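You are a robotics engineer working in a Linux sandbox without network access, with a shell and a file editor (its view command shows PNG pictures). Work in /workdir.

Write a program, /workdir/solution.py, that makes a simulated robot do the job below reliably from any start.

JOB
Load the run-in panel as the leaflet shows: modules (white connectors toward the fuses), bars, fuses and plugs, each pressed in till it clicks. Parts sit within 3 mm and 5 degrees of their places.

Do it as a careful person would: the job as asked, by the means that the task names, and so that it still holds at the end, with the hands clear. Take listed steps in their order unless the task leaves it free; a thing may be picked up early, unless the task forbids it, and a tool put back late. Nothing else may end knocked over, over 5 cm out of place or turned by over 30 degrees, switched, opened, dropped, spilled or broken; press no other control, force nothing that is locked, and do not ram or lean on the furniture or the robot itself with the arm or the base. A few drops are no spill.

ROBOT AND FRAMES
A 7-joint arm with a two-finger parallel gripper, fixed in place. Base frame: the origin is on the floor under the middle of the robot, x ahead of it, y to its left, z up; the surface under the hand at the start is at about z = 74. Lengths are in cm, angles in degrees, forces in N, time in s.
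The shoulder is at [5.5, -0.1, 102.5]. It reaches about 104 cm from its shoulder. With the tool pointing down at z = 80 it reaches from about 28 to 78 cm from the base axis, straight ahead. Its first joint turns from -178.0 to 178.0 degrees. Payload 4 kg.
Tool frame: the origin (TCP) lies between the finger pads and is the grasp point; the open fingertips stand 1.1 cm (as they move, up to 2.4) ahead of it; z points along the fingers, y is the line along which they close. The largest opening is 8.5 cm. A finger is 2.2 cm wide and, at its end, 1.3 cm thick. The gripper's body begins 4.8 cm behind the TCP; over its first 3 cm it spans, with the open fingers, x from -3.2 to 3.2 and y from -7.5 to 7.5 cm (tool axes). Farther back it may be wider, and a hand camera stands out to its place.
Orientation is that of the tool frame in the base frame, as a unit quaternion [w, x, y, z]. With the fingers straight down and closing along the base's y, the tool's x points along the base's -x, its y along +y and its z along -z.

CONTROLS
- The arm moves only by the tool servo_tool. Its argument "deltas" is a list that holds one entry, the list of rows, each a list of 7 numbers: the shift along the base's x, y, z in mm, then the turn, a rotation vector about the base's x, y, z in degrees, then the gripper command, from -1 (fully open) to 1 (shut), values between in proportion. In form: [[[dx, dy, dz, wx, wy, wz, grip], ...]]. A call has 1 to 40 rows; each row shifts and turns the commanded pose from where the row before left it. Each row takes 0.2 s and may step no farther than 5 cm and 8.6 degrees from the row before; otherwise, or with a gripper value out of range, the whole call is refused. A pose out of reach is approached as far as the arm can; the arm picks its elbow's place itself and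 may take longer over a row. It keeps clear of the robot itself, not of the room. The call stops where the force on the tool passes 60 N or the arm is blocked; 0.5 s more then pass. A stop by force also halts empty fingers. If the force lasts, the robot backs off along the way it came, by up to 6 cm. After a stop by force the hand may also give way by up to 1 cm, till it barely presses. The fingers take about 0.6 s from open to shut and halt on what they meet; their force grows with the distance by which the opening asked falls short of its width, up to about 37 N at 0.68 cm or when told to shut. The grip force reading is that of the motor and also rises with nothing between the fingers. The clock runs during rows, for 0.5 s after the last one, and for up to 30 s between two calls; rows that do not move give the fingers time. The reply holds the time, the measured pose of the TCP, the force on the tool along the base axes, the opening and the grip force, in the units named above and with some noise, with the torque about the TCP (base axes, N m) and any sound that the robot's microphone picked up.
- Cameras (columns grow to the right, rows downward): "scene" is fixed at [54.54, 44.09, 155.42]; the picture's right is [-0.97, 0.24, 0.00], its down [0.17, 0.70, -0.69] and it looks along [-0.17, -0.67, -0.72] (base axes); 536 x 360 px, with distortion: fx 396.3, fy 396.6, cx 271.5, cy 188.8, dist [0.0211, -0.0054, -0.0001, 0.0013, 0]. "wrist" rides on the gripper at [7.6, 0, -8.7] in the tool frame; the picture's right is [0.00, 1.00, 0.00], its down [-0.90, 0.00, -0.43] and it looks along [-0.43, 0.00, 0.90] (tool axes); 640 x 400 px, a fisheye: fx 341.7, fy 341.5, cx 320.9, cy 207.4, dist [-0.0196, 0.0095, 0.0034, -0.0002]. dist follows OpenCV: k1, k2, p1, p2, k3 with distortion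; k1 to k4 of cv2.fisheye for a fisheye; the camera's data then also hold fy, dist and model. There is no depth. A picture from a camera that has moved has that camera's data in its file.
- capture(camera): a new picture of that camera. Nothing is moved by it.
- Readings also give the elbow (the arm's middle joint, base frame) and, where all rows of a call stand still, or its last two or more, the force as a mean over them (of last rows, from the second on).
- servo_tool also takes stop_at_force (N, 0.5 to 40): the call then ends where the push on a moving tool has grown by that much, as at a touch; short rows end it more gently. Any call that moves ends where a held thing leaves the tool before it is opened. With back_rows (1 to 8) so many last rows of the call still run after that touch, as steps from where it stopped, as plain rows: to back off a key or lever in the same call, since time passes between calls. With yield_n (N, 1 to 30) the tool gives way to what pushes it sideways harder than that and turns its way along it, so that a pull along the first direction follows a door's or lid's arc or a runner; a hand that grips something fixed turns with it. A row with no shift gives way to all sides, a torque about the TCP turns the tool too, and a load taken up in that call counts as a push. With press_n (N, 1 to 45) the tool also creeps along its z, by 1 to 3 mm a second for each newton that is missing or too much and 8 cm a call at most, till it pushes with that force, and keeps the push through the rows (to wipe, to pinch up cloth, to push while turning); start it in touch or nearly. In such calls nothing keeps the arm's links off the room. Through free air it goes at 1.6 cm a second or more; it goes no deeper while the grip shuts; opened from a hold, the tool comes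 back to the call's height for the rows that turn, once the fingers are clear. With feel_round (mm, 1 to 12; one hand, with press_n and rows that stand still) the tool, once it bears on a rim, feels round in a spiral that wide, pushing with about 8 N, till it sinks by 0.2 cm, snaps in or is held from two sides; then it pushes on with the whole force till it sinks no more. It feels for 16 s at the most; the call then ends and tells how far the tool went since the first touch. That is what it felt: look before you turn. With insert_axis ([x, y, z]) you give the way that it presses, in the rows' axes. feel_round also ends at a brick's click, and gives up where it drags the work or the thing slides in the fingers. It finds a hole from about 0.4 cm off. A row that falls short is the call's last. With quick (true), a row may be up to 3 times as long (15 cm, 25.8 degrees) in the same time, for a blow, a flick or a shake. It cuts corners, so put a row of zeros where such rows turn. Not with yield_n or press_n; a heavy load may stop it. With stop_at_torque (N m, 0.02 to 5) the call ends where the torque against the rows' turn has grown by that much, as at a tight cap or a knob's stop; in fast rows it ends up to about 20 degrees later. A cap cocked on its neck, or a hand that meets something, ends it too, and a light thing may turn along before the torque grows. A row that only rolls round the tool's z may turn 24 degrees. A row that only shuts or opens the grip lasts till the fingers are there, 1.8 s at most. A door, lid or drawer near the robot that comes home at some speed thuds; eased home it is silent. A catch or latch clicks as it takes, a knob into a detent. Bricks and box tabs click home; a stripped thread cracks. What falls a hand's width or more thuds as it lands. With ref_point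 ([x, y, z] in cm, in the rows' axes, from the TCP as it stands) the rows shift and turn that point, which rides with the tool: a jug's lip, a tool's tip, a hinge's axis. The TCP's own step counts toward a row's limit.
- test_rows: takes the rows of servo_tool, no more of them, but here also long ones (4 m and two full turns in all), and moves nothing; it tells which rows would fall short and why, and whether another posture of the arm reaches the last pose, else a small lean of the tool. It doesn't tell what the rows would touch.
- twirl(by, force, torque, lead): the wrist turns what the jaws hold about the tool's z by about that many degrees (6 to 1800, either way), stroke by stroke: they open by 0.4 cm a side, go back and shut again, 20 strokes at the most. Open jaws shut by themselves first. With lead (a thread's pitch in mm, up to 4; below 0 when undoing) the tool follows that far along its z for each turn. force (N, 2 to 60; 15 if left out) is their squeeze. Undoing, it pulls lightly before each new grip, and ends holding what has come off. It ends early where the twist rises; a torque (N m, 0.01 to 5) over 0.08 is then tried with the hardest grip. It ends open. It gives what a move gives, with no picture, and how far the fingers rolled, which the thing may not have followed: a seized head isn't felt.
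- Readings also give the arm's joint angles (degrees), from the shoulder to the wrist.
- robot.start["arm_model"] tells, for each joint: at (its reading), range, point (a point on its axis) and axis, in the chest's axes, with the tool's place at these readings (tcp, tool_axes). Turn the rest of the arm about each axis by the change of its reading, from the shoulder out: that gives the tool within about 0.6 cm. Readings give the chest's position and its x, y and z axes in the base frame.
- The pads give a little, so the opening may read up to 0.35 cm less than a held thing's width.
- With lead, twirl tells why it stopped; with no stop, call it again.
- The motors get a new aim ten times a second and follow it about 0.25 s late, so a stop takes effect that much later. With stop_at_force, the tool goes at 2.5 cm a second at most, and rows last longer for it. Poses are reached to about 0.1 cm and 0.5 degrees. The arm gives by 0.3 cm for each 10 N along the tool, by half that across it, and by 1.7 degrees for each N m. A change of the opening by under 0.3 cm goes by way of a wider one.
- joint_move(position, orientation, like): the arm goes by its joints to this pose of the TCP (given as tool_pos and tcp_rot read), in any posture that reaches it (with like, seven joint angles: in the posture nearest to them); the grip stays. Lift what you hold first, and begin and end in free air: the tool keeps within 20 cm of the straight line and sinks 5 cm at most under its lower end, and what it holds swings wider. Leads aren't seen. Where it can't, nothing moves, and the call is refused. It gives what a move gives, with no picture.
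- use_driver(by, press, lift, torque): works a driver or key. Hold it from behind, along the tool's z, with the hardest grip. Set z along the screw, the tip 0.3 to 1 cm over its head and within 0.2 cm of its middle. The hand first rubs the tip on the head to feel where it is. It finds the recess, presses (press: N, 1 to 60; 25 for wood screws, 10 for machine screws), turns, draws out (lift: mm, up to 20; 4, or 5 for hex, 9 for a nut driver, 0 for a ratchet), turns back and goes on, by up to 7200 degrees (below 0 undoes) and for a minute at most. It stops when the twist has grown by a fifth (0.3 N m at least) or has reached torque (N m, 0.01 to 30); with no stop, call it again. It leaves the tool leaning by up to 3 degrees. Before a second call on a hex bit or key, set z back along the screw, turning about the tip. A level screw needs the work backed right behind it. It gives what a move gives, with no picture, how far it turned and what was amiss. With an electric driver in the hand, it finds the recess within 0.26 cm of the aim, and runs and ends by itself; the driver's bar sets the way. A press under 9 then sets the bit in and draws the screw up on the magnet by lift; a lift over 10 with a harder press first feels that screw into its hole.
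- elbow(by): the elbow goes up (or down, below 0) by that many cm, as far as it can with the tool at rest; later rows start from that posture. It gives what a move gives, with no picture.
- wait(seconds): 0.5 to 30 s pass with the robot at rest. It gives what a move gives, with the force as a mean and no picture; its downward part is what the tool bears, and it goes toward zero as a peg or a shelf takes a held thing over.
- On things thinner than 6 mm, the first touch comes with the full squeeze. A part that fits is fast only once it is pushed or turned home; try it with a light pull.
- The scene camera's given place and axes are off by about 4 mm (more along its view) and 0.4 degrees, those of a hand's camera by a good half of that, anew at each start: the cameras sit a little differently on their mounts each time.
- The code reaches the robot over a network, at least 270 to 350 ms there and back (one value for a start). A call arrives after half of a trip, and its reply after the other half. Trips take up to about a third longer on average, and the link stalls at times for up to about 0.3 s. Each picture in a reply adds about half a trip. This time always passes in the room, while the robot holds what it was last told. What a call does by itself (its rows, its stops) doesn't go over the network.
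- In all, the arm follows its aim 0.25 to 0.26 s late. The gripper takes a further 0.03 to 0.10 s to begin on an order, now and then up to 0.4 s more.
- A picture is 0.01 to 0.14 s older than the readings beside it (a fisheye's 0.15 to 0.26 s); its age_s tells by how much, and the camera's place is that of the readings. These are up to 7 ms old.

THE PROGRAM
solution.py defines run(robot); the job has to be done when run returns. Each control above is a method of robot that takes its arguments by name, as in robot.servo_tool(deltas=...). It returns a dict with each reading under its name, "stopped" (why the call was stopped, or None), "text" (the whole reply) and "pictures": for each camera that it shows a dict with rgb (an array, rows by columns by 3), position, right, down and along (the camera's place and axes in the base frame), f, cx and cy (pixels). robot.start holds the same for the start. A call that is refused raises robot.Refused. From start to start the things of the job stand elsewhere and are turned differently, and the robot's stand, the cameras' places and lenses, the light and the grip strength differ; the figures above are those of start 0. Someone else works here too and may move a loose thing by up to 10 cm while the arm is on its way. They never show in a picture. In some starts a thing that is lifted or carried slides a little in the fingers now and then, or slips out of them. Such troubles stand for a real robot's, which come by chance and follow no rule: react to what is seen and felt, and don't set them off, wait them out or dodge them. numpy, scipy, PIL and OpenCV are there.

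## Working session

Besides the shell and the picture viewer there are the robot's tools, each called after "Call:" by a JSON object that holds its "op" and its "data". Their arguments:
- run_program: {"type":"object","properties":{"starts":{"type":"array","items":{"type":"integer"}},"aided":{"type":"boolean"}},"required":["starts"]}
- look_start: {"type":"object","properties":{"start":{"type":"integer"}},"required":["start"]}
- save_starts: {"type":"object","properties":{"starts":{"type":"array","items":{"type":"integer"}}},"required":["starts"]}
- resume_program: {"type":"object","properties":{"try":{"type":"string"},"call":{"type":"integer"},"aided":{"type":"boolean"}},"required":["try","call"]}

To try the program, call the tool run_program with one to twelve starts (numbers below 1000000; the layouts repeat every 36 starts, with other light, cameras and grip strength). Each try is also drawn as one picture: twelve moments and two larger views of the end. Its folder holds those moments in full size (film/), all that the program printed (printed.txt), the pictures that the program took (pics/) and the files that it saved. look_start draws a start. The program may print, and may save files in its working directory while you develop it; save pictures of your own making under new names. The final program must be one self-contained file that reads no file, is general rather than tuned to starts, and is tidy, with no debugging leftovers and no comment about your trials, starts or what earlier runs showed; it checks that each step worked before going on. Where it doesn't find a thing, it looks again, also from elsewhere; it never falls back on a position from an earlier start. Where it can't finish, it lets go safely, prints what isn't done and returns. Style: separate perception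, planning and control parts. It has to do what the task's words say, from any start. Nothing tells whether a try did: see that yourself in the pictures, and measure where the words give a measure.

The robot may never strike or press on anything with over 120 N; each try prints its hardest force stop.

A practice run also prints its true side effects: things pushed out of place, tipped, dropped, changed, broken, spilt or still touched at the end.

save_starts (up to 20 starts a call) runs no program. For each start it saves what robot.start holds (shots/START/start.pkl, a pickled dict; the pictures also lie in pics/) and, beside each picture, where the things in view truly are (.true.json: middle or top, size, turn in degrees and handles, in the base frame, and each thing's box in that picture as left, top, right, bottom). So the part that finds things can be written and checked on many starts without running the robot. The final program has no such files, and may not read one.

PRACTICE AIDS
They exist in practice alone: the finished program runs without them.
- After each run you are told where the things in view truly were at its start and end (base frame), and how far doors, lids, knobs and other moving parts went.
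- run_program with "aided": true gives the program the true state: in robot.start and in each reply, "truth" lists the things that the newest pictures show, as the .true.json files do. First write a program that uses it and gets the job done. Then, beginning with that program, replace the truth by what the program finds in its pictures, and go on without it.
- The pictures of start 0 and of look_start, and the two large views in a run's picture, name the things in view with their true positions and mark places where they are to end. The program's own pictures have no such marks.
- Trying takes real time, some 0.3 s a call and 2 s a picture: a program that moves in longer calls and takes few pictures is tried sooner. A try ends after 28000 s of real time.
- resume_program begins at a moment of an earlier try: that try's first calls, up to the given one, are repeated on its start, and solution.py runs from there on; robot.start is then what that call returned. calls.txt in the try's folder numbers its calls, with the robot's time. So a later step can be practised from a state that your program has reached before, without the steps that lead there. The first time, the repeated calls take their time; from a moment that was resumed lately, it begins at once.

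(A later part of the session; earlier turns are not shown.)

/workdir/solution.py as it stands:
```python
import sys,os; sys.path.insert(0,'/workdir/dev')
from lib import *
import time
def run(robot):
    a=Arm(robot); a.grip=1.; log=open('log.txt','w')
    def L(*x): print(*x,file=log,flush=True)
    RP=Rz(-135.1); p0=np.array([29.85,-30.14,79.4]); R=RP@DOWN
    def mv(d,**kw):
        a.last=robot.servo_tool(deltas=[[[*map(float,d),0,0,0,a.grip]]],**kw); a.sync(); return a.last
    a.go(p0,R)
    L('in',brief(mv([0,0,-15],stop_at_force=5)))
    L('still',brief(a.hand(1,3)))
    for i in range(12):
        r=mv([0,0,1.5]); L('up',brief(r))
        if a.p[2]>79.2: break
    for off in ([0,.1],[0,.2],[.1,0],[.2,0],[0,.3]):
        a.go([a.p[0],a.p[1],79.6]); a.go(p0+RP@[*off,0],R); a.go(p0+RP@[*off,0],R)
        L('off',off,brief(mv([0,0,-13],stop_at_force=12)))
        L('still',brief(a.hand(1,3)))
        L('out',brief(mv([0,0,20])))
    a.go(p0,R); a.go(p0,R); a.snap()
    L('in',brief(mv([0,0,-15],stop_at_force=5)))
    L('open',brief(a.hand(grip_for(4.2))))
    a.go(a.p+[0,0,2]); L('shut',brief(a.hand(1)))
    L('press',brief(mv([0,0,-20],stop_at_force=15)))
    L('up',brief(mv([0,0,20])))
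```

View /workdir/v/a.png

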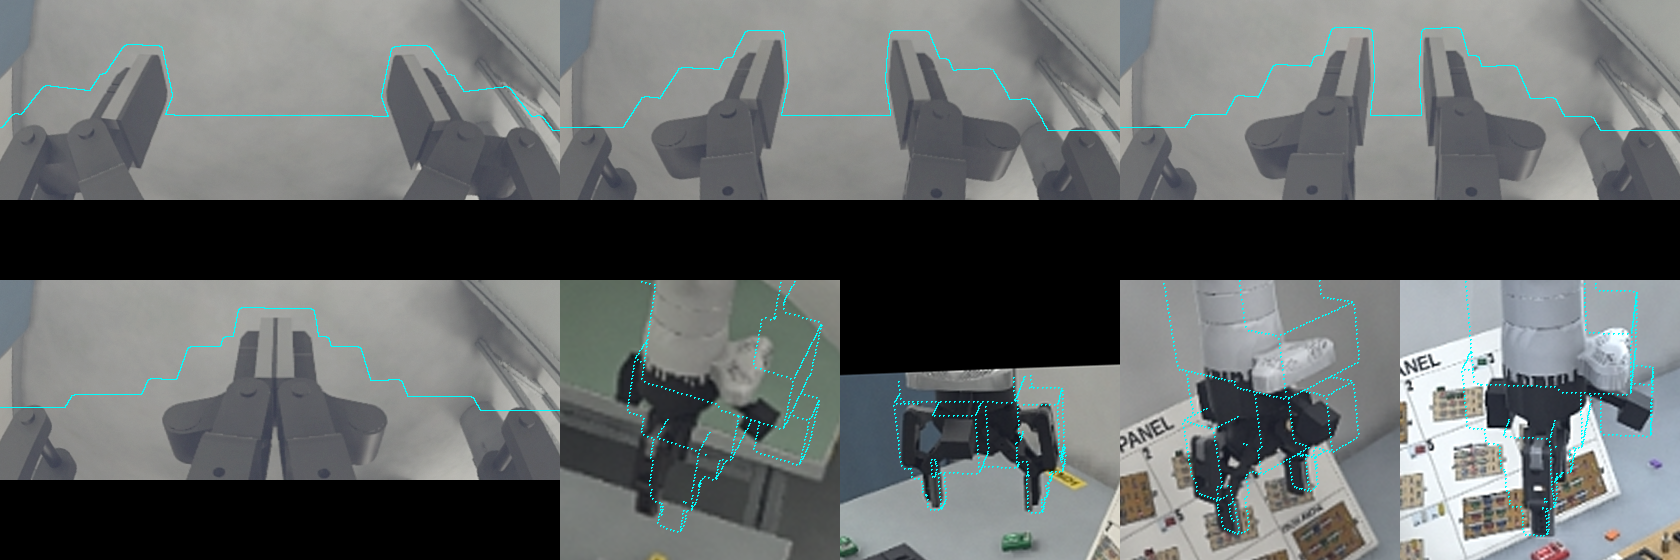

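```bash
cd /workdir; ls -la . src dev; cat build.sh
```

```text
.:
total 52
drwxr-xr-x 10 agent agent 4096 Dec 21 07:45 .
drwxr-xr-x 22 root  root  4096 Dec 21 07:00 ..
drwx------  3 agent agent 4096 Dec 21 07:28 .config
-rwxr-xr-x  1 agent agent  214 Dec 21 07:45 build.sh
drwxr-xr-x  3 agent agent 4096 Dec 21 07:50 dev
drwxr-xr-x  2 agent agent 4096 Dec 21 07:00 pics
drwxr-xr-x  6 agent agent 4096 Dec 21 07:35 runs
drwxr-xr-x 38 agent agent 4096 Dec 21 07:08 shots
-rw-r--r--  1 agent agent 1107 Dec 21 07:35 solution.py
drwxr-xr-x  2 agent agent 4096 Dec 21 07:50 src
drwxr-xr-x  3 agent agent 4096 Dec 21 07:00 start0
drwxr-xr-x  2 agent agent 4096 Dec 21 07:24 v

dev:
total 128
drwxr-xr-x  3 agent agent  4096 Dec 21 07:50 .
drwxr-xr-x 10 agent agent  4096 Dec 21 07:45 ..
drwxr-xr-x  2 agent agent  4096 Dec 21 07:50 __pycache__
-rw-r--r--  1 agent agent 26050 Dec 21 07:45 coarse.pkl
-rw-r--r--  1 agent agent  1319 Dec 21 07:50 dv.py
-rw-r--r--  1 agent agent  5858 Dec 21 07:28 lib.py
-rw-r--r--  1 agent agent   828 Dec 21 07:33 m_cal.py
-rw-r--r--  1 agent agent  3116 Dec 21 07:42 m_more.py
-rw-r--r--  1 agent agent  1709 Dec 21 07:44 m_more2.py
-rw-r--r--  1 agent agent  1727 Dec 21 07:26 m_panel.py
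-rw-r--r--  1 agent agent  1970 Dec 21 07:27 m_parts.py
-rw-r--r--  1 agent agent  4798 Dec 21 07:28 metro.py
-rw-r--r--  1 agent agent   678 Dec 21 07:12 mont.py
-rw-r--r--  1 agent agent  1282 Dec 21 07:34 panel.pkl
-rw-r--r--  1 agent agent  1274 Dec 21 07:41 panel2.pkl
-rw-r--r--  1 agent agent 26478 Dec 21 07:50 sol.py
-rw-r--r--  1 agent agent  1008 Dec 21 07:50 t1.py
-rw-r--r--  1 agent agent  1825 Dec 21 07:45 t_find.py

src:
total 40
drwxr-xr-x  2 agent agent 4096 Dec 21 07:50 .
drwxr-xr-x 10 agent agent 4096 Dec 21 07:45 ..
-rw-r--r--  1 agent agent 2464 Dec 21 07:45 10_geometry.py
-rw-r--r--  1 agent agent 8604 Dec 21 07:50 20_models.py
-rw-r--r--  1 agent agent 7794 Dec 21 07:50 30_view.py
-rw-r--r--  1 agent agent 7616 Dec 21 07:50 40_fit.py
#!/bin/bash
cd /workdir; cat src/[0-9]*.py > dev/sol.py; python3 -m py_compile dev/sol.py || exit 1
if [ "$1" = final ]; then cp dev/sol.py solution.py; elif [ -n "$1" ]; then cat dev/sol.py "$1" > solution.py; fi
```

```bash
cd /workdir; cat src/10_geometry.py src/20_models.py
```

```text
"""Loads the run-in panel: modules, hold-down bars, fuses and plugs.

The file has five parts: geometry, models of the things, perception, planning
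and control.  Lengths are in cm, angles in degrees, forces in N.  A pose is a
4 x 4 matrix that takes a thing's own frame to the base frame.
"""
import itertools

import cv2
import numpy as np
from scipy.spatial.transform import Rotation

# =============================================================================
# Geometry
# =============================================================================

X, Y, Z = np.eye(3)


def turn(rotvec):
    """The rotation matrix (or matrices) of a rotation vector in degrees."""
    return Rotation.from_rotvec(rotvec, degrees=True).as_matrix()


def rotvec_of(rotation):
    return Rotation.from_matrix(rotation).as_rotvec(degrees=True)


def pose_of(rotation=None, position=(0, 0, 0)):
    rotation = np.eye(3) if rotation is None else rotation
    position = np.asarray(position, float)
    pose = np.zeros(np.broadcast_shapes(rotation.shape[:-2], position.shape[:-1]) + (4, 4))
    pose[..., :3, :3], pose[..., :3, 3], pose[..., 3, 3] = rotation, position, 1
    return pose


def inverse(pose):
    back = np.swapaxes(pose[..., :3, :3], -1, -2)
    return pose_of(back, -(back @ pose[..., :3, 3:])[..., 0])


def carry(pose, points):
    """Points given in a thing's frame, as the pose (or each of many) places them."""
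    points = np.asarray(points, float)
    if pose.ndim == 2:
        return points @ pose[:3, :3].T + pose[:3, 3]
    placed = np.atleast_2d(points) @ np.swapaxes(pose[:, :3, :3], 1, 2) + pose[:, None, :3, 3]
    return placed if points.ndim == 2 else placed[:, 0]


def shifted(pose, shift):
    moved = np.array(pose)
    moved[..., :3, 3] += shift
    return moved


def gap_between(a, b):
    """Distance and angle from one pose to another."""
    return (np.linalg.norm(a[:3, 3] - b[:3, 3]),
            np.linalg.norm(rotvec_of(a[:3, :3] @ b[:3, :3].T)))


def heading(vector):
    return np.degrees(np.arctan2(vector[1], vector[0]))


def unit(vectors):
    return vectors / (np.linalg.norm(vectors, axis=-1, keepdims=True) + 1e-12)


def spread(low, high, step):
    """Evenly spaced values from low to high, both included, at most step apart."""
    return np.linspace(low, high, int(np.ceil((high - low) / step - 1e-6)) + 1)


def lattice(*axes):
    return np.stack(np.meshgrid(*axes, indexing="ij"), -1).reshape(-1, len(axes))


# =============================================================================
# Models of the things, as painted boxes
# =============================================================================

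class Shape:
    """A rigid thing made of boxes (paint, x0, x1, y0, y1, z0, z1) in its own frame.

    Its edges are sampled every `step` cm for fitting to pictures.  `solids` are
    further boxes that take up room but make no edge worth looking for.
    """

    def __init__(self, boxes, step, solids=()):
        self.paints = [box[0] for box in boxes]
        self.boxes = self._corners([box[1:] for box in boxes])
        self.solids = self._corners([box[1:] for box in boxes] + list(solids))
        self.low, self.high = self.solids[:, 0].min(0), self.solids[:, 1].max(0)
        self.centre = (self.low + self.high) / 2
        self.radius = np.linalg.norm(self.high - self.low) / 2
        self.corners = np.vstack([lattice(*box.T) for box in self.solids])
        self.edge_points, self.edge_tangents = self._sample_edges(step)

    @staticmethod
    def _corners(spans):
        return np.array(spans, float).reshape(-1, 3, 2).transpose(0, 2, 1)

    def _sample_edges(self, step):
        points, tangents = [], []
        for box, axis in itertools.product(self.boxes, range(3)):
            low, high = box[:, axis]
            if high - low < 0.3:
                continue
            count = max(1, round((high - low) / step))
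            axes = list(box.T)
            axes[axis] = low + 0.08 + (high - low - 0.16) * (np.arange(count) + 0.5) / count
            points.append(lattice(*axes))
            tangents.append(np.tile(np.eye(3)[axis], (4 * count, 1)))
        return np.vstack(points), np.vstack(tangents)

    def surface(self, step):
        """Points on the faces of all its boxes."""
        clouds = []
        for box in self.solids:
            cloud = lattice(*(spread(low, high, step) for low, high in box.T))
            clouds.append(cloud[np.isclose(cloud[:, None], box).any((1, 2))])
        return np.vstack(clouds)

    def depth(self, points):
        """How deep points lie inside the thing; below zero outside it."""
        inside = np.minimum(points[..., None, :] - self.solids[:, 0],
                            self.solids[:, 1] - points[..., None, :])
        return inside.min(-1).max(-1)


def block(paint, x, y, half_x, half_y, z0, z1):
    return (paint, x - half_x, x + half_x, y - half_y, y + half_y, z0, z1)


def decal(paint, x, y, half_x, half_y, z):
    return block(paint, x, y, half_x, half_y, z, z + 0.004)


def module_shape(colour):
    """Its +x end carries the white connector, and under that the tongue."""
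    return Shape([block(colour, 0, 0, 2.3, 1.6, 0, 0.87),
                  block("pale", -0.8, 0, 1.12, 1.02, 0.87, 1.3),
                  decal(colour, -0.8, 0, 1.02, 0.92, 1.3),
                  block("pale", 1.72, 0, 0.37, 1.0, 0.87, 1.35),
                  decal("hollow", 1.72, 0, 0.28, 0.91, 1.35),
                  block("hollow", 0.86, 0.14, 0.27, 0.37, 0.87, 0.95),
                  block("dark", 1.2, 0, 0.45, 1.05, -0.48, 0)], 0.3)


def fuse_shape(colour):
    return Shape([block(colour, 0, 0, 0.25, 0.94, 0, 1.23),
                  block("metal", 0, 0.47, 0.05, 0.23, -0.64, 0),
                  block("metal", 0, -0.47, 0.05, 0.23, -0.64, 0)], 0.14)


def plug_shape(colour):
    return Shape([block(colour, 0, 0, 0.77, 1.57, 0.03, 2.37),
                  block("dark", 0, 0, 0.38, 0.98, -0.6, 0.03)], 0.25)


def bar_shape(_):
    return Shape([block("metal", 0, 0, 11.7, 0.69, 0, 0.8),
                  block("dark", 0, 0, 2.0, 0.59, 0.8, 1.97),
                  decal("hole", 10.8, 0, 0.27, 0.27, 0.8),
                  decal("hole", -10.8, 0, 0.27, 0.27, 0.8)], 0.45)


class Kind:
    """What the parts of one sort have in common.

    hold: the box of the shape that the fingers take it by.
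    jaws: the axes along which the fingers may close on that box.
    press: the point on top where it is pressed home.
    entry: how far above its seat it first meets the panel.
    rests: the directions of its frame that can point up as it lies on the bench.
    """

    def __init__(self, name, shape, hold, jaws, press, entry, rests, symmetric=True):
        self.name, self.shape, self.hold, self.jaws = name, shape, hold, jaws
        self.press, self.entry, self.symmetric = np.array(press, float), entry, symmetric
        self.rests = unit(np.array(rests, float))


MODULE = Kind("module", module_shape, 0, (1, 0), (1.2, 0, 1.35), 0.5,
              [(0.145, 0, 1), (0, 0, -1), Y, -Y, X, -X], symmetric=False)
BAR = Kind("bar", bar_shape, 1, (1, 0), (0, 0, 1.97), 1.25, [Z, Y, (0, 1, -0.1)])
FUSE = Kind("fuse", fuse_shape, 0, (1, 0), (0, 0, 1.23), 0.65, [X, Y, Z, -Z])
PLUG = Kind("plug", plug_shape, 0, (1, 0), (0, 0, 2.37), 0.6, [Z, X, Y, -Z])

# The leaflet's steps, in their order: the kind of part, and its colours.
STEPS = [(MODULE, ["green"] * 3), (MODULE, ["blue"] * 3), (MODULE, ["red"] * 3),
         (BAR, ["metal"] * 3), (FUSE, ["pink", "orange", "purple"]), (PLUG, ["white", "yellow"])]

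# The panel's frame lies on the board under the middle module, x toward the fuses.
BOARD_HEIGHT = 1.42
ROWS = (-6.6, 0, 6.6)
POST_X, POST_SHOULDER = 10.8, 2.0
# Per socket: kind, middle, half size and height; then the middle and half size of its label.
SOCKETS = ([(MODULE, (x, y, 2.4, 1.7, 0.55), (x, y - 2.63, 1.39, 0.3))
            for y in ROWS for x in (-6.2, 0, 6.2)]
           + [(FUSE, (14.1, y, 0.6, 1.3, 0.76), (14.1, y - 2.18, 1.0, 0.53)) for y in ROWS]
           + [(PLUG, (18.1, y, 0.9, 1.7, 0.66), (18.1, y - 2.39, 1.42, 0.45)) for y in (-3.6, 3.6)])
PANEL = Shape(
    [block("tan", 3.8, 0, 16.37, 10.37, -0.16, 0), decal("label", 0, 9.6, 5.0, 0.62, 0)]
    + [block("dark", *body[:4], 0, body[4]) for _, body, _ in SOCKETS]
    + [decal("label", *label, 0) for _, _, label in SOCKETS], 1.0,
    solids=[(-13.1, 20.7, -10.9, 10.9, -BOARD_HEIGHT, -0.1), (-15.3, 22.9, -1.2, 1.2, -BOARD_HEIGHT, -1.0),
            (-14.7, 22.3, -0.5, 0.5, -1.0, -0.6)]
    + [block("", x, y, 0.35, 0.35, 0, 0.25)[1:] for x in (-11.9, 19.5) for y in (-9.7, 9.7)]
    + [block("", x, y, half, half, 0, top)[1:] for x in (-POST_X, POST_X) for y in ROWS
       for half, top in ((0.6, POST_SHOULDER), (0.3, 3.2))])

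# The bench top and the wall behind it, in the panel's frame.
BENCH_X, BENCH_Y = (-58.0, 65.0), (-21.5, 48.0)

RACKS = {
    "module tray": Shape([block("dark", 0, 0, 9.65, 9.05, 0, 0.72)]
                         + [block("dark", x, y, 2.4, 1.7, 0.72, 1.27)
                            for x in (-6.4, 0, 6.4) for y in (-6, 0, 6)], 1.0),
    "fuse holder": Shape([block("dark", 0, 0, 11, 2.6, 0, 0.58)]
                         + [block("dark", x, 0, 0.6, 1.3, 0.58, 1.38) for x in (-9.2, -5.2, -1.2)]
                         + [block("dark", x, 0, 0.9, 1.7, 0.58, 1.33) for x in (3.65, 8.85)], 0.8),
    "bar rack": Shape([block("dark", 0, 0, 6.9, 3, 0, 0.4)]
                      + [block("dark", x, 0, 0.6, 6.6, 0, 1.2) for x in (-7.5, 7.5)], 0.8),
}

# The leaflet's frame lies at the middle of its lower edge, y up the sheet.
LEAFLET_LEAN = 57.0
LEAFLET = Shape([block("pale", 0, 15, 21, 15, -0.3, 0)], 2.0)

# ---- The hand, in the tool's frame ----

CAMERA_AT = np.array([7.6, 0, -8.7])
FULL_GAP = 8.5
PAD_HALF_WIDTH = 1.1
DOWN = np.diag([-1.0, 1.0, -1.0])


def fingertip(gap):
    """How far the fingertips stand ahead of the TCP; they swing forward as they shut."""
    return np.sqrt(5.7 ** 2 - (gap / 2 - 0.5) ** 2) - 3.2


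def finger_boxes(gap):
    """Both fingers, as boxes that widen from the pads back to the knuckles."""
    inner, tip = gap / 2, fingertip(gap)
    boxes = []
    for half_x, y0, y1, z0, z1 in ((PAD_HALF_WIDTH, inner, inner + 1.3, tip - 3.8, tip),
                                   (0.8, inner + 1.0, inner + 1.75, tip - 3.8, tip - 1.5),
                                   (2.0, inner + 0.3, inner + 2.3, -4.8, tip - 3.8),
                                   (1.4, inner + 1.0, inner + 3.4, -4.8, tip - 4.6)):
        boxes += [("dark", -half_x, half_x, y0, y1, z0, z1), ("dark", -half_x, half_x, -y1, -y0, z0, z1)]
    return boxes


PALM_BOXES = [block("dark", 0, 0, 3.2, 3.8, -7.8, -4.8), block("dark", 0, 0, 2.0, 7.5, -10.5, -4.8)]
WRIST_BOXES = [block("dark", 0, 0, 4.3, 4.3, -14, -7.8), block("dark", -5.0, 0, 1.5, 2.0, -14, -8),
               block("dark", 8.0, 0, 2.2, 1.8, -13, -7.8), block("pale", 5.5, 0, 3.0, 4.8, -19, -13.5),
               block("pale", 0, 0, 4.8, 4.8, -25, -14), block("pale", 0, 0, 6.0, 6.0, -36, -25)]
```

```bash
cd /workdir; cat src/30_view.py src/40_fit.py
```

```text
# =============================================================================
# Perception: pictures
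# =============================================================================

# Per paint: hue, how far the hue may stray, and the least saturation.
HUES = {"red": (357, 15, 0.35), "green": (148, 35, 0.3), "blue": (218, 22, 0.35),
        "pink": (337, 16, 0.17), "orange": (19, 10, 0.42), "purple": (274, 24, 0.27),
        "yellow": (51, 10, 0.42), "tan": (36, 11, 0.33)}


def ramp(values, low, high):
    return np.clip((values - low) / (high - low), 0, 1)


def lookup(image, pixels, interpolation=cv2.INTER_LINEAR):
    """The image's values at an array of (column, row) places; zero outside it."""
    count = pixels.size // 2
    width = max(1, min(count, 4096))
    rows = -(-max(count, 1) // width)
    places = np.zeros((rows * width, 2), np.float32)
    places[:count] = pixels.reshape(-1, 2)
    values = cv2.remap(image, places.reshape(rows, width, 2), None, interpolation)
    return values.reshape((-1,) + image.shape[2:])[:count].reshape(pixels.shape[:-1] + image.shape[2:])


def cast(boxes, origin, rays):
    """Per ray: the distance to the first box that it meets, that box and the axis of the face."""
    slope = 1 / np.where(np.abs(rays) < 1e-9, 1e-9, rays)[..., None, :]
    origin = origin[..., None, :]
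    a, b = (boxes[:, 0] - origin) * slope, (boxes[:, 1] - origin) * slope
    enter, leave = np.minimum(a, b), np.maximum(a, b)
    near = np.maximum(np.maximum(enter[..., 0], enter[..., 1]), enter[..., 2])
    far = np.minimum(np.minimum(leave[..., 0], leave[..., 1]), leave[..., 2])
    near[(near > far) | (near < 0)] = np.inf
    box = near.argmin(-1)
    distance = np.take_along_axis(near, box[..., None], -1)[..., 0]
    face = np.take_along_axis(enter, box[..., None, None], -2)[..., 0, :].argmax(-1)
    return distance, np.where(np.isfinite(distance), box, -1), face


class Lens:
    """Maps between a camera's own frame and its pixels."""

    def __init__(self, picture):
        self.focal = np.array([picture["f"], picture.get("fy", picture["f"])])
        self.middle = np.array([picture["cx"], picture["cy"]])
        self.dist = np.array(picture.get("dist", np.zeros(5)), float)
        self.fisheye = picture.get("model") == "fisheye"
        self.size = np.array(picture["rgb"].shape[1::-1])

    def project(self, points):
        flat, depth = points[..., :2], points[..., 2:]
        if self.fisheye:
            radius = np.linalg.norm(flat, axis=-1, keepdims=True) + 1e-9
            angle = np.minimum(np.arctan2(radius, depth), 1.5)
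            plane = flat / radius * angle * np.polyval([*self.dist[::-1], 1], angle ** 2)
        else:
            plane = np.clip(flat / np.maximum(depth, 1e-3), -1.5, 1.5)
            k1, k2, p1, p2, k3 = self.dist
            r2 = (plane ** 2).sum(-1, keepdims=True)
            plane = (plane * (np.polyval([k3, k2, k1, 1], r2) + 2 * (plane @ [p2, p1])[..., None])
                     + r2 * [p2, p1])
        return plane * self.focal + self.middle

    def rays(self, pixels):
        matrix = np.array([[self.focal[0], 0, self.middle[0]], [0, self.focal[1], self.middle[1]], Z])
        undistort = cv2.fisheye.undistortPoints if self.fisheye else cv2.undistortPoints
        plane = undistort(np.array(pixels, float).reshape(-1, 1, 2), matrix, self.dist)[:, 0]
        return unit(np.c_[plane, np.ones(len(plane))]).reshape(np.shape(pixels)[:-1] + (3,))


class View:
    """One picture and the place of its camera.

    A view of the hand's camera also has the tool's pose and the fingers' gap.
    `mount` is the correction that calibration has found for the camera's given place.
    """

    def __init__(self, picture, tool=None, gap=FULL_GAP, mount=None):
        axes = np.array([picture[name] for name in ("right", "down", "along")], float).T
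        self.given = pose_of(Rotation.from_matrix(axes).as_matrix(), picture["position"])
        self.lens, self.tool, self.gap = Lens(picture), tool, gap
        self.rgb = np.ascontiguousarray(picture["rgb"][..., :3])
        self.remount(np.eye(4) if mount is None else mount)
        self.balance, self.level = self._grey()

    def remount(self, mount):
        self.pose = self.given @ mount
        self.eye = self.pose[:3, 3]
        self.maps = {}

    def project(self, points):
        return self.lens.project((points - self.eye) @ self.pose[:3, :3])

    def rays(self, pixels):
        return self.lens.rays(pixels) @ self.pose[:3, :3].T

    def on_plane(self, pixels, height):
        rays = self.rays(pixels)
        return self.eye + rays * (height - self.eye[2]) / np.minimum(rays[..., 2:], -1e-3)

    def scale_at(self, point):
        """Pixels per cm there."""
        return self.lens.focal[0] / np.linalg.norm(point - self.eye)

    def shows(self, points):
        return lookup(self.open(), self.project(points)) > 0.99

    def open(self):
        """One where the picture shows the room, zero on the fingers and at its border."""
        if "open" not in self.maps:
            mask = np.zeros(self.rgb.shape[:2], np.uint8)
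            mask[3:-3, 3:-3] = 1
            if self.tool is not None:
                for box in Shape._corners([box[1:] for box in finger_boxes(self.gap) + PALM_BOXES]):
                    cloud = lattice(*(np.linspace(low, high, 4) for low, high in box.T))
                    outline = cv2.convexHull(np.round(self.project(carry(self.tool, cloud))).astype(np.int32))
                    cv2.fillConvexPoly(mask, outline, 0)
                    cv2.polylines(mask, [outline], True, 0, 5)
            self.maps["open"] = mask.astype(np.float32)
        return self.maps["open"]

    def _grey(self):
        """The colour and the brightness of the bench in this picture."""
        pixels = self.rgb[::4, ::4].reshape(-1, 3).astype(float) + 1
        light = pixels.mean(1)
        grey = (np.ptp(pixels, axis=1) < 0.25 * light) & (light > 0.55 * np.percentile(light, 85))
        if grey.mean() < 0.03:
            return np.ones(3), np.percentile(light, 75)
        return np.median(pixels[grey] / light[grey, None], 0), np.median(light[grey])

    def image(self):
        """White-balanced, with the bench at a brightness of one."""
        if "image" not in self.maps:
            self.maps["image"] = (self.rgb / (self.balance * self.level)).astype(np.float32)
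        return self.maps["image"]

    def paint(self, name):
        """How well each pixel's colour goes with a paint, from 0 to 1."""
        if name not in self.maps:
            self.maps[name] = self._paint(name).astype(np.float32)
        return self.maps[name]

    def _paint(self, name):
        if "hsv" not in self.maps:
            self.maps["hsv"] = cv2.split(cv2.cvtColor(cv2.GaussianBlur(self.image(), (0, 0), 0.6), cv2.COLOR_RGB2HSV))
        hue, saturation, value = self.maps["hsv"]
        if name in HUES:
            middle, width, least = HUES[name]
            return (ramp(np.abs((hue - middle + 180) % 360 - 180), 1.4 * width, 0.8 * width)
                    * ramp(saturation, 0.6 * least, 1.2 * least) * ramp(value * saturation, 0.05, 0.12))
        neutral = ramp(saturation, 0.42, 0.22)
        if name == "dark":
            return ramp(value, 0.72, 0.52) * ramp(value * saturation, 0.22, 0.12)
        if name == "white":
            return neutral * ramp(value, 0.55, 0.75)
        if name == "pale":
            return ramp(saturation, 0.6, 0.3) * ramp(value, 0.4, 0.65)
        if name == "metal":
            return neutral * ramp(value, 0.3, 0.5)
        if name in ("hollow", "hole"):
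            return ramp(value, 1.1, 0.75)
        return np.ones_like(value)

    def forget(self):
        """Frees the memory of what can be worked out again."""
        self.maps = {}


# =============================================================================
# Perception: fitting the edges of a shape to pictures
# =============================================================================

# Paints that stand out from whatever lies behind them.
DISTINCT = set(HUES) | {"dark"}


class Edges:
    """The edges that a shape shows to one view at a pose, and the paints on both their sides."""

    def __init__(self, shape, pose, view, hidden=None):
        self.view = view
        camera = inverse(pose) @ view.pose
        eye, axes = camera[:3, 3], camera[:3, :3]
        points, tangents = shape.edge_points, shape.edge_tangents
        pixels = view.lens.project((points - eye) @ axes)
        along = view.lens.project((points + 0.01 * tangents - eye) @ axes) - pixels
        distance = np.linalg.norm(points - eye, axis=1)
        keep = np.nonzero((lookup(view.open(), pixels) > 0.99)
                          & (np.linalg.norm(along, axis=1) * distance > 0.003 * view.lens.focal[0]))[0]
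        rays = (points[keep] - eye) / distance[keep, None]
        seen = cast(shape.boxes, eye, rays)[0] > distance[keep] - 0.02
        if hidden is not None:
            seen &= ~hidden(view, carry(pose, points[keep]))
        keep, rays = keep[seen], rays[seen]
        normals = unit(along[keep])[:, ::-1] * [1, -1]
        across = unit(np.cross(rays, tangents[keep]))
        moved = view.lens.project((points[keep] + 0.01 * across - eye) @ axes) - pixels[keep]
        across *= np.sign((moved * normals).sum(1))[:, None] * 0.6 / view.lens.focal[0]
        (_, box_a, face_a), (_, box_b, face_b) = (cast(shape.boxes, eye, rays + side * across) for side in (-1, 1))
        names = np.array(shape.paints + [""])
        real = (names[box_a] != names[box_b]) | (face_a != face_b) & (box_a >= 0)
        self.points, self.tangents = points[keep][real], tangents[keep][real]
        self.sides = names[box_a][real], names[box_b][real]
        # An edge between two faces of one paint may be too faint to see.
        self.worth = np.where(self.sides[0] == self.sides[1], 0.35, 1.0)

    def measure(self, pose, reach):
        """Looks across each edge, `reach` pixels each way, for the step that suits it best."""
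        view = self.view
        pixels = view.project(carry(pose, self.points))
        along = unit(view.project(carry(pose, self.points + 0.01 * self.tangents)) - pixels)
        self.normals = along[:, ::-1] * [1, -1]
        offsets = np.arange(-np.ceil(reach) - 2, np.ceil(reach) + 2.01, 0.5)
        line = pixels[:, None] + offsets[:, None] * self.normals[:, None]
        profile = sum(lookup(view.image(), line + side * along[:, None], cv2.INTER_CUBIC) for side in (-1, 0, 1)) / 3
        slope = np.linalg.norm(profile[:, 4:] - profile[:, :-4], axis=2) / 2
        before, step, after = slope[:, :-2], slope[:, 1:-1], slope[:, 2:]
        place = offsets[3:-3] + 0.25 * np.clip((before - after) / (before - 2 * step + after - 1e-9), -1, 1)
        merit = ((step >= before) & (step > after)) * step / (step + 0.04)
        merit = merit * self._suits(line[:, :-6], 0) * self._suits(line[:, 6:], 1)
        merit = merit * lookup(view.open(), line[:, 3:-3]) * np.exp(-2 * (place / reach) ** 2)
        best = np.arange(len(pixels)), merit.argmax(1)
        self.found = pixels + place[best][:, None] * self.normals
        self.merit = merit[best]
        return self

    def _suits(self, pixels, side):
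        """How well the colours on one side of the edges go with what should be there."""
        own, other = self.sides[side], self.sides[1 - side]
        suits = np.ones(pixels.shape[:2], np.float32)
        for name in set(own) - {""}:
            suits[own == name] = 0.1 + 0.9 * lookup(self.view.paint(name), pixels[own == name])
        for name in set(other) & DISTINCT:
            rows = (other == name) & (own == "")
            suits[rows] = 1 - 0.8 * lookup(self.view.paint(name), pixels[rows])
        return suits

    def misses(self, pose, camera=None):
        """Pixels from each edge at this pose to where it was found."""
        camera = self.view.pose if camera is None else camera
        pixels = self.view.lens.project(carry(inverse(camera) @ pose, self.points))
        return ((pixels - self.found) * self.normals).sum(1)


def nudged(pose, step, pivot=(0, 0, 0)):
    """The pose after a small shift and turn (six numbers) in its own frame, about a point of it."""
    rotation = turn(step[3:])
    return pose @ pose_of(rotation, step[:3] + pivot - rotation @ np.asarray(pivot, float))


def solve(misses, merit, start, spreads, scale):
    """Robust least squares: the step that explains the misses and stays within `spreads` of none."""
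    step = start
    for _ in range(2):
        now = misses(step)
        slopes = np.stack([(misses(step + 0.01 * e) - now) / 0.01 for e in np.eye(len(step))], 1)
        change = np.zeros(len(step))
        for _ in range(4):
            weight = merit / (1 + ((now + slopes @ change) / scale) ** 2) / (2 * scale) ** 2
            normal = slopes.T @ (slopes * weight[:, None]) + np.diag(spreads ** -2.0)
            change = -np.linalg.solve(normal, slopes.T @ (weight * now) + step / spreads ** 2)
        step = step + change
    return step


def support(shape, pose, views, hidden=None):
    """The share of the shape's edges that the views bear out at this pose, and how many they show."""
    edges = [Edges(shape, pose, view, hidden).measure(pose, 2.0) for view in views]
    shown = sum(e.worth.sum() for e in edges)
    return sum(e.merit @ e.worth for e in edges) / max(shown, 1e-9), shown


def fit(shape, pose, views, spreads, reach=0.6, hidden=None):
    """The pose near the given one at which the shape's edges lie on those in the views.

    `spreads` tells how far it may be off along and about each of its axes, `reach` how many cm
    an edge may be off at first.
    """
    spreads, step, guess = np.array(spreads, float), np.zeros(6), pose
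    scales = [view.scale_at(carry(pose, shape.centre)) for view in views]
    for share in (1, 0.7, 0.45, 0.25, 0.12, 0):
        reaches = [max(2.0, share * reach * scale) for scale in scales]
        edges = [Edges(shape, pose, view, hidden).measure(pose, r) for view, r in zip(views, reaches)]
        weights = np.concatenate([np.full(len(e.points), 2.0 / r) for e, r in zip(edges, reaches)])
        if len(weights) < 8:
            break

        def misses(trial):
            moved = nudged(guess, trial, shape.centre)
            return np.concatenate([e.misses(moved) for e in edges]) * weights

        step = solve(misses, np.concatenate([e.merit * e.worth for e in edges]), step, spreads, 0.5)
        pose = nudged(guess, step, shape.centre)
    return pose


def calibrate(panel, views):
    """The panel's pose and the hand camera's mount, from views of the panel from different sides."""
    spreads = np.array([2, 2, 1, 0.3, 0.3, 3, 0.4, 0.4, 0.4, 0.5, 0.5, 0.5])
    step = np.zeros(12)
    for reach in (12, 9, 6, 4, 3, 2, 2):
        pose = nudged(panel, step[:6])
        edges = [Edges(PANEL, pose, view).measure(pose, reach) for view in views]

        def misses(trial):
            moved, mount = nudged(panel, trial[:6]), nudged(np.eye(4), trial[6:])
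            return np.concatenate([e.misses(moved, e.view.given @ mount) for e in edges])

        step = solve(misses, np.concatenate([e.merit * e.worth for e in edges]), step, spreads, reach / 4)
        for view in views:
            view.remount(nudged(np.eye(4), step[6:]))
    return nudged(panel, step[:6]), nudged(np.eye(4), step[6:])
```

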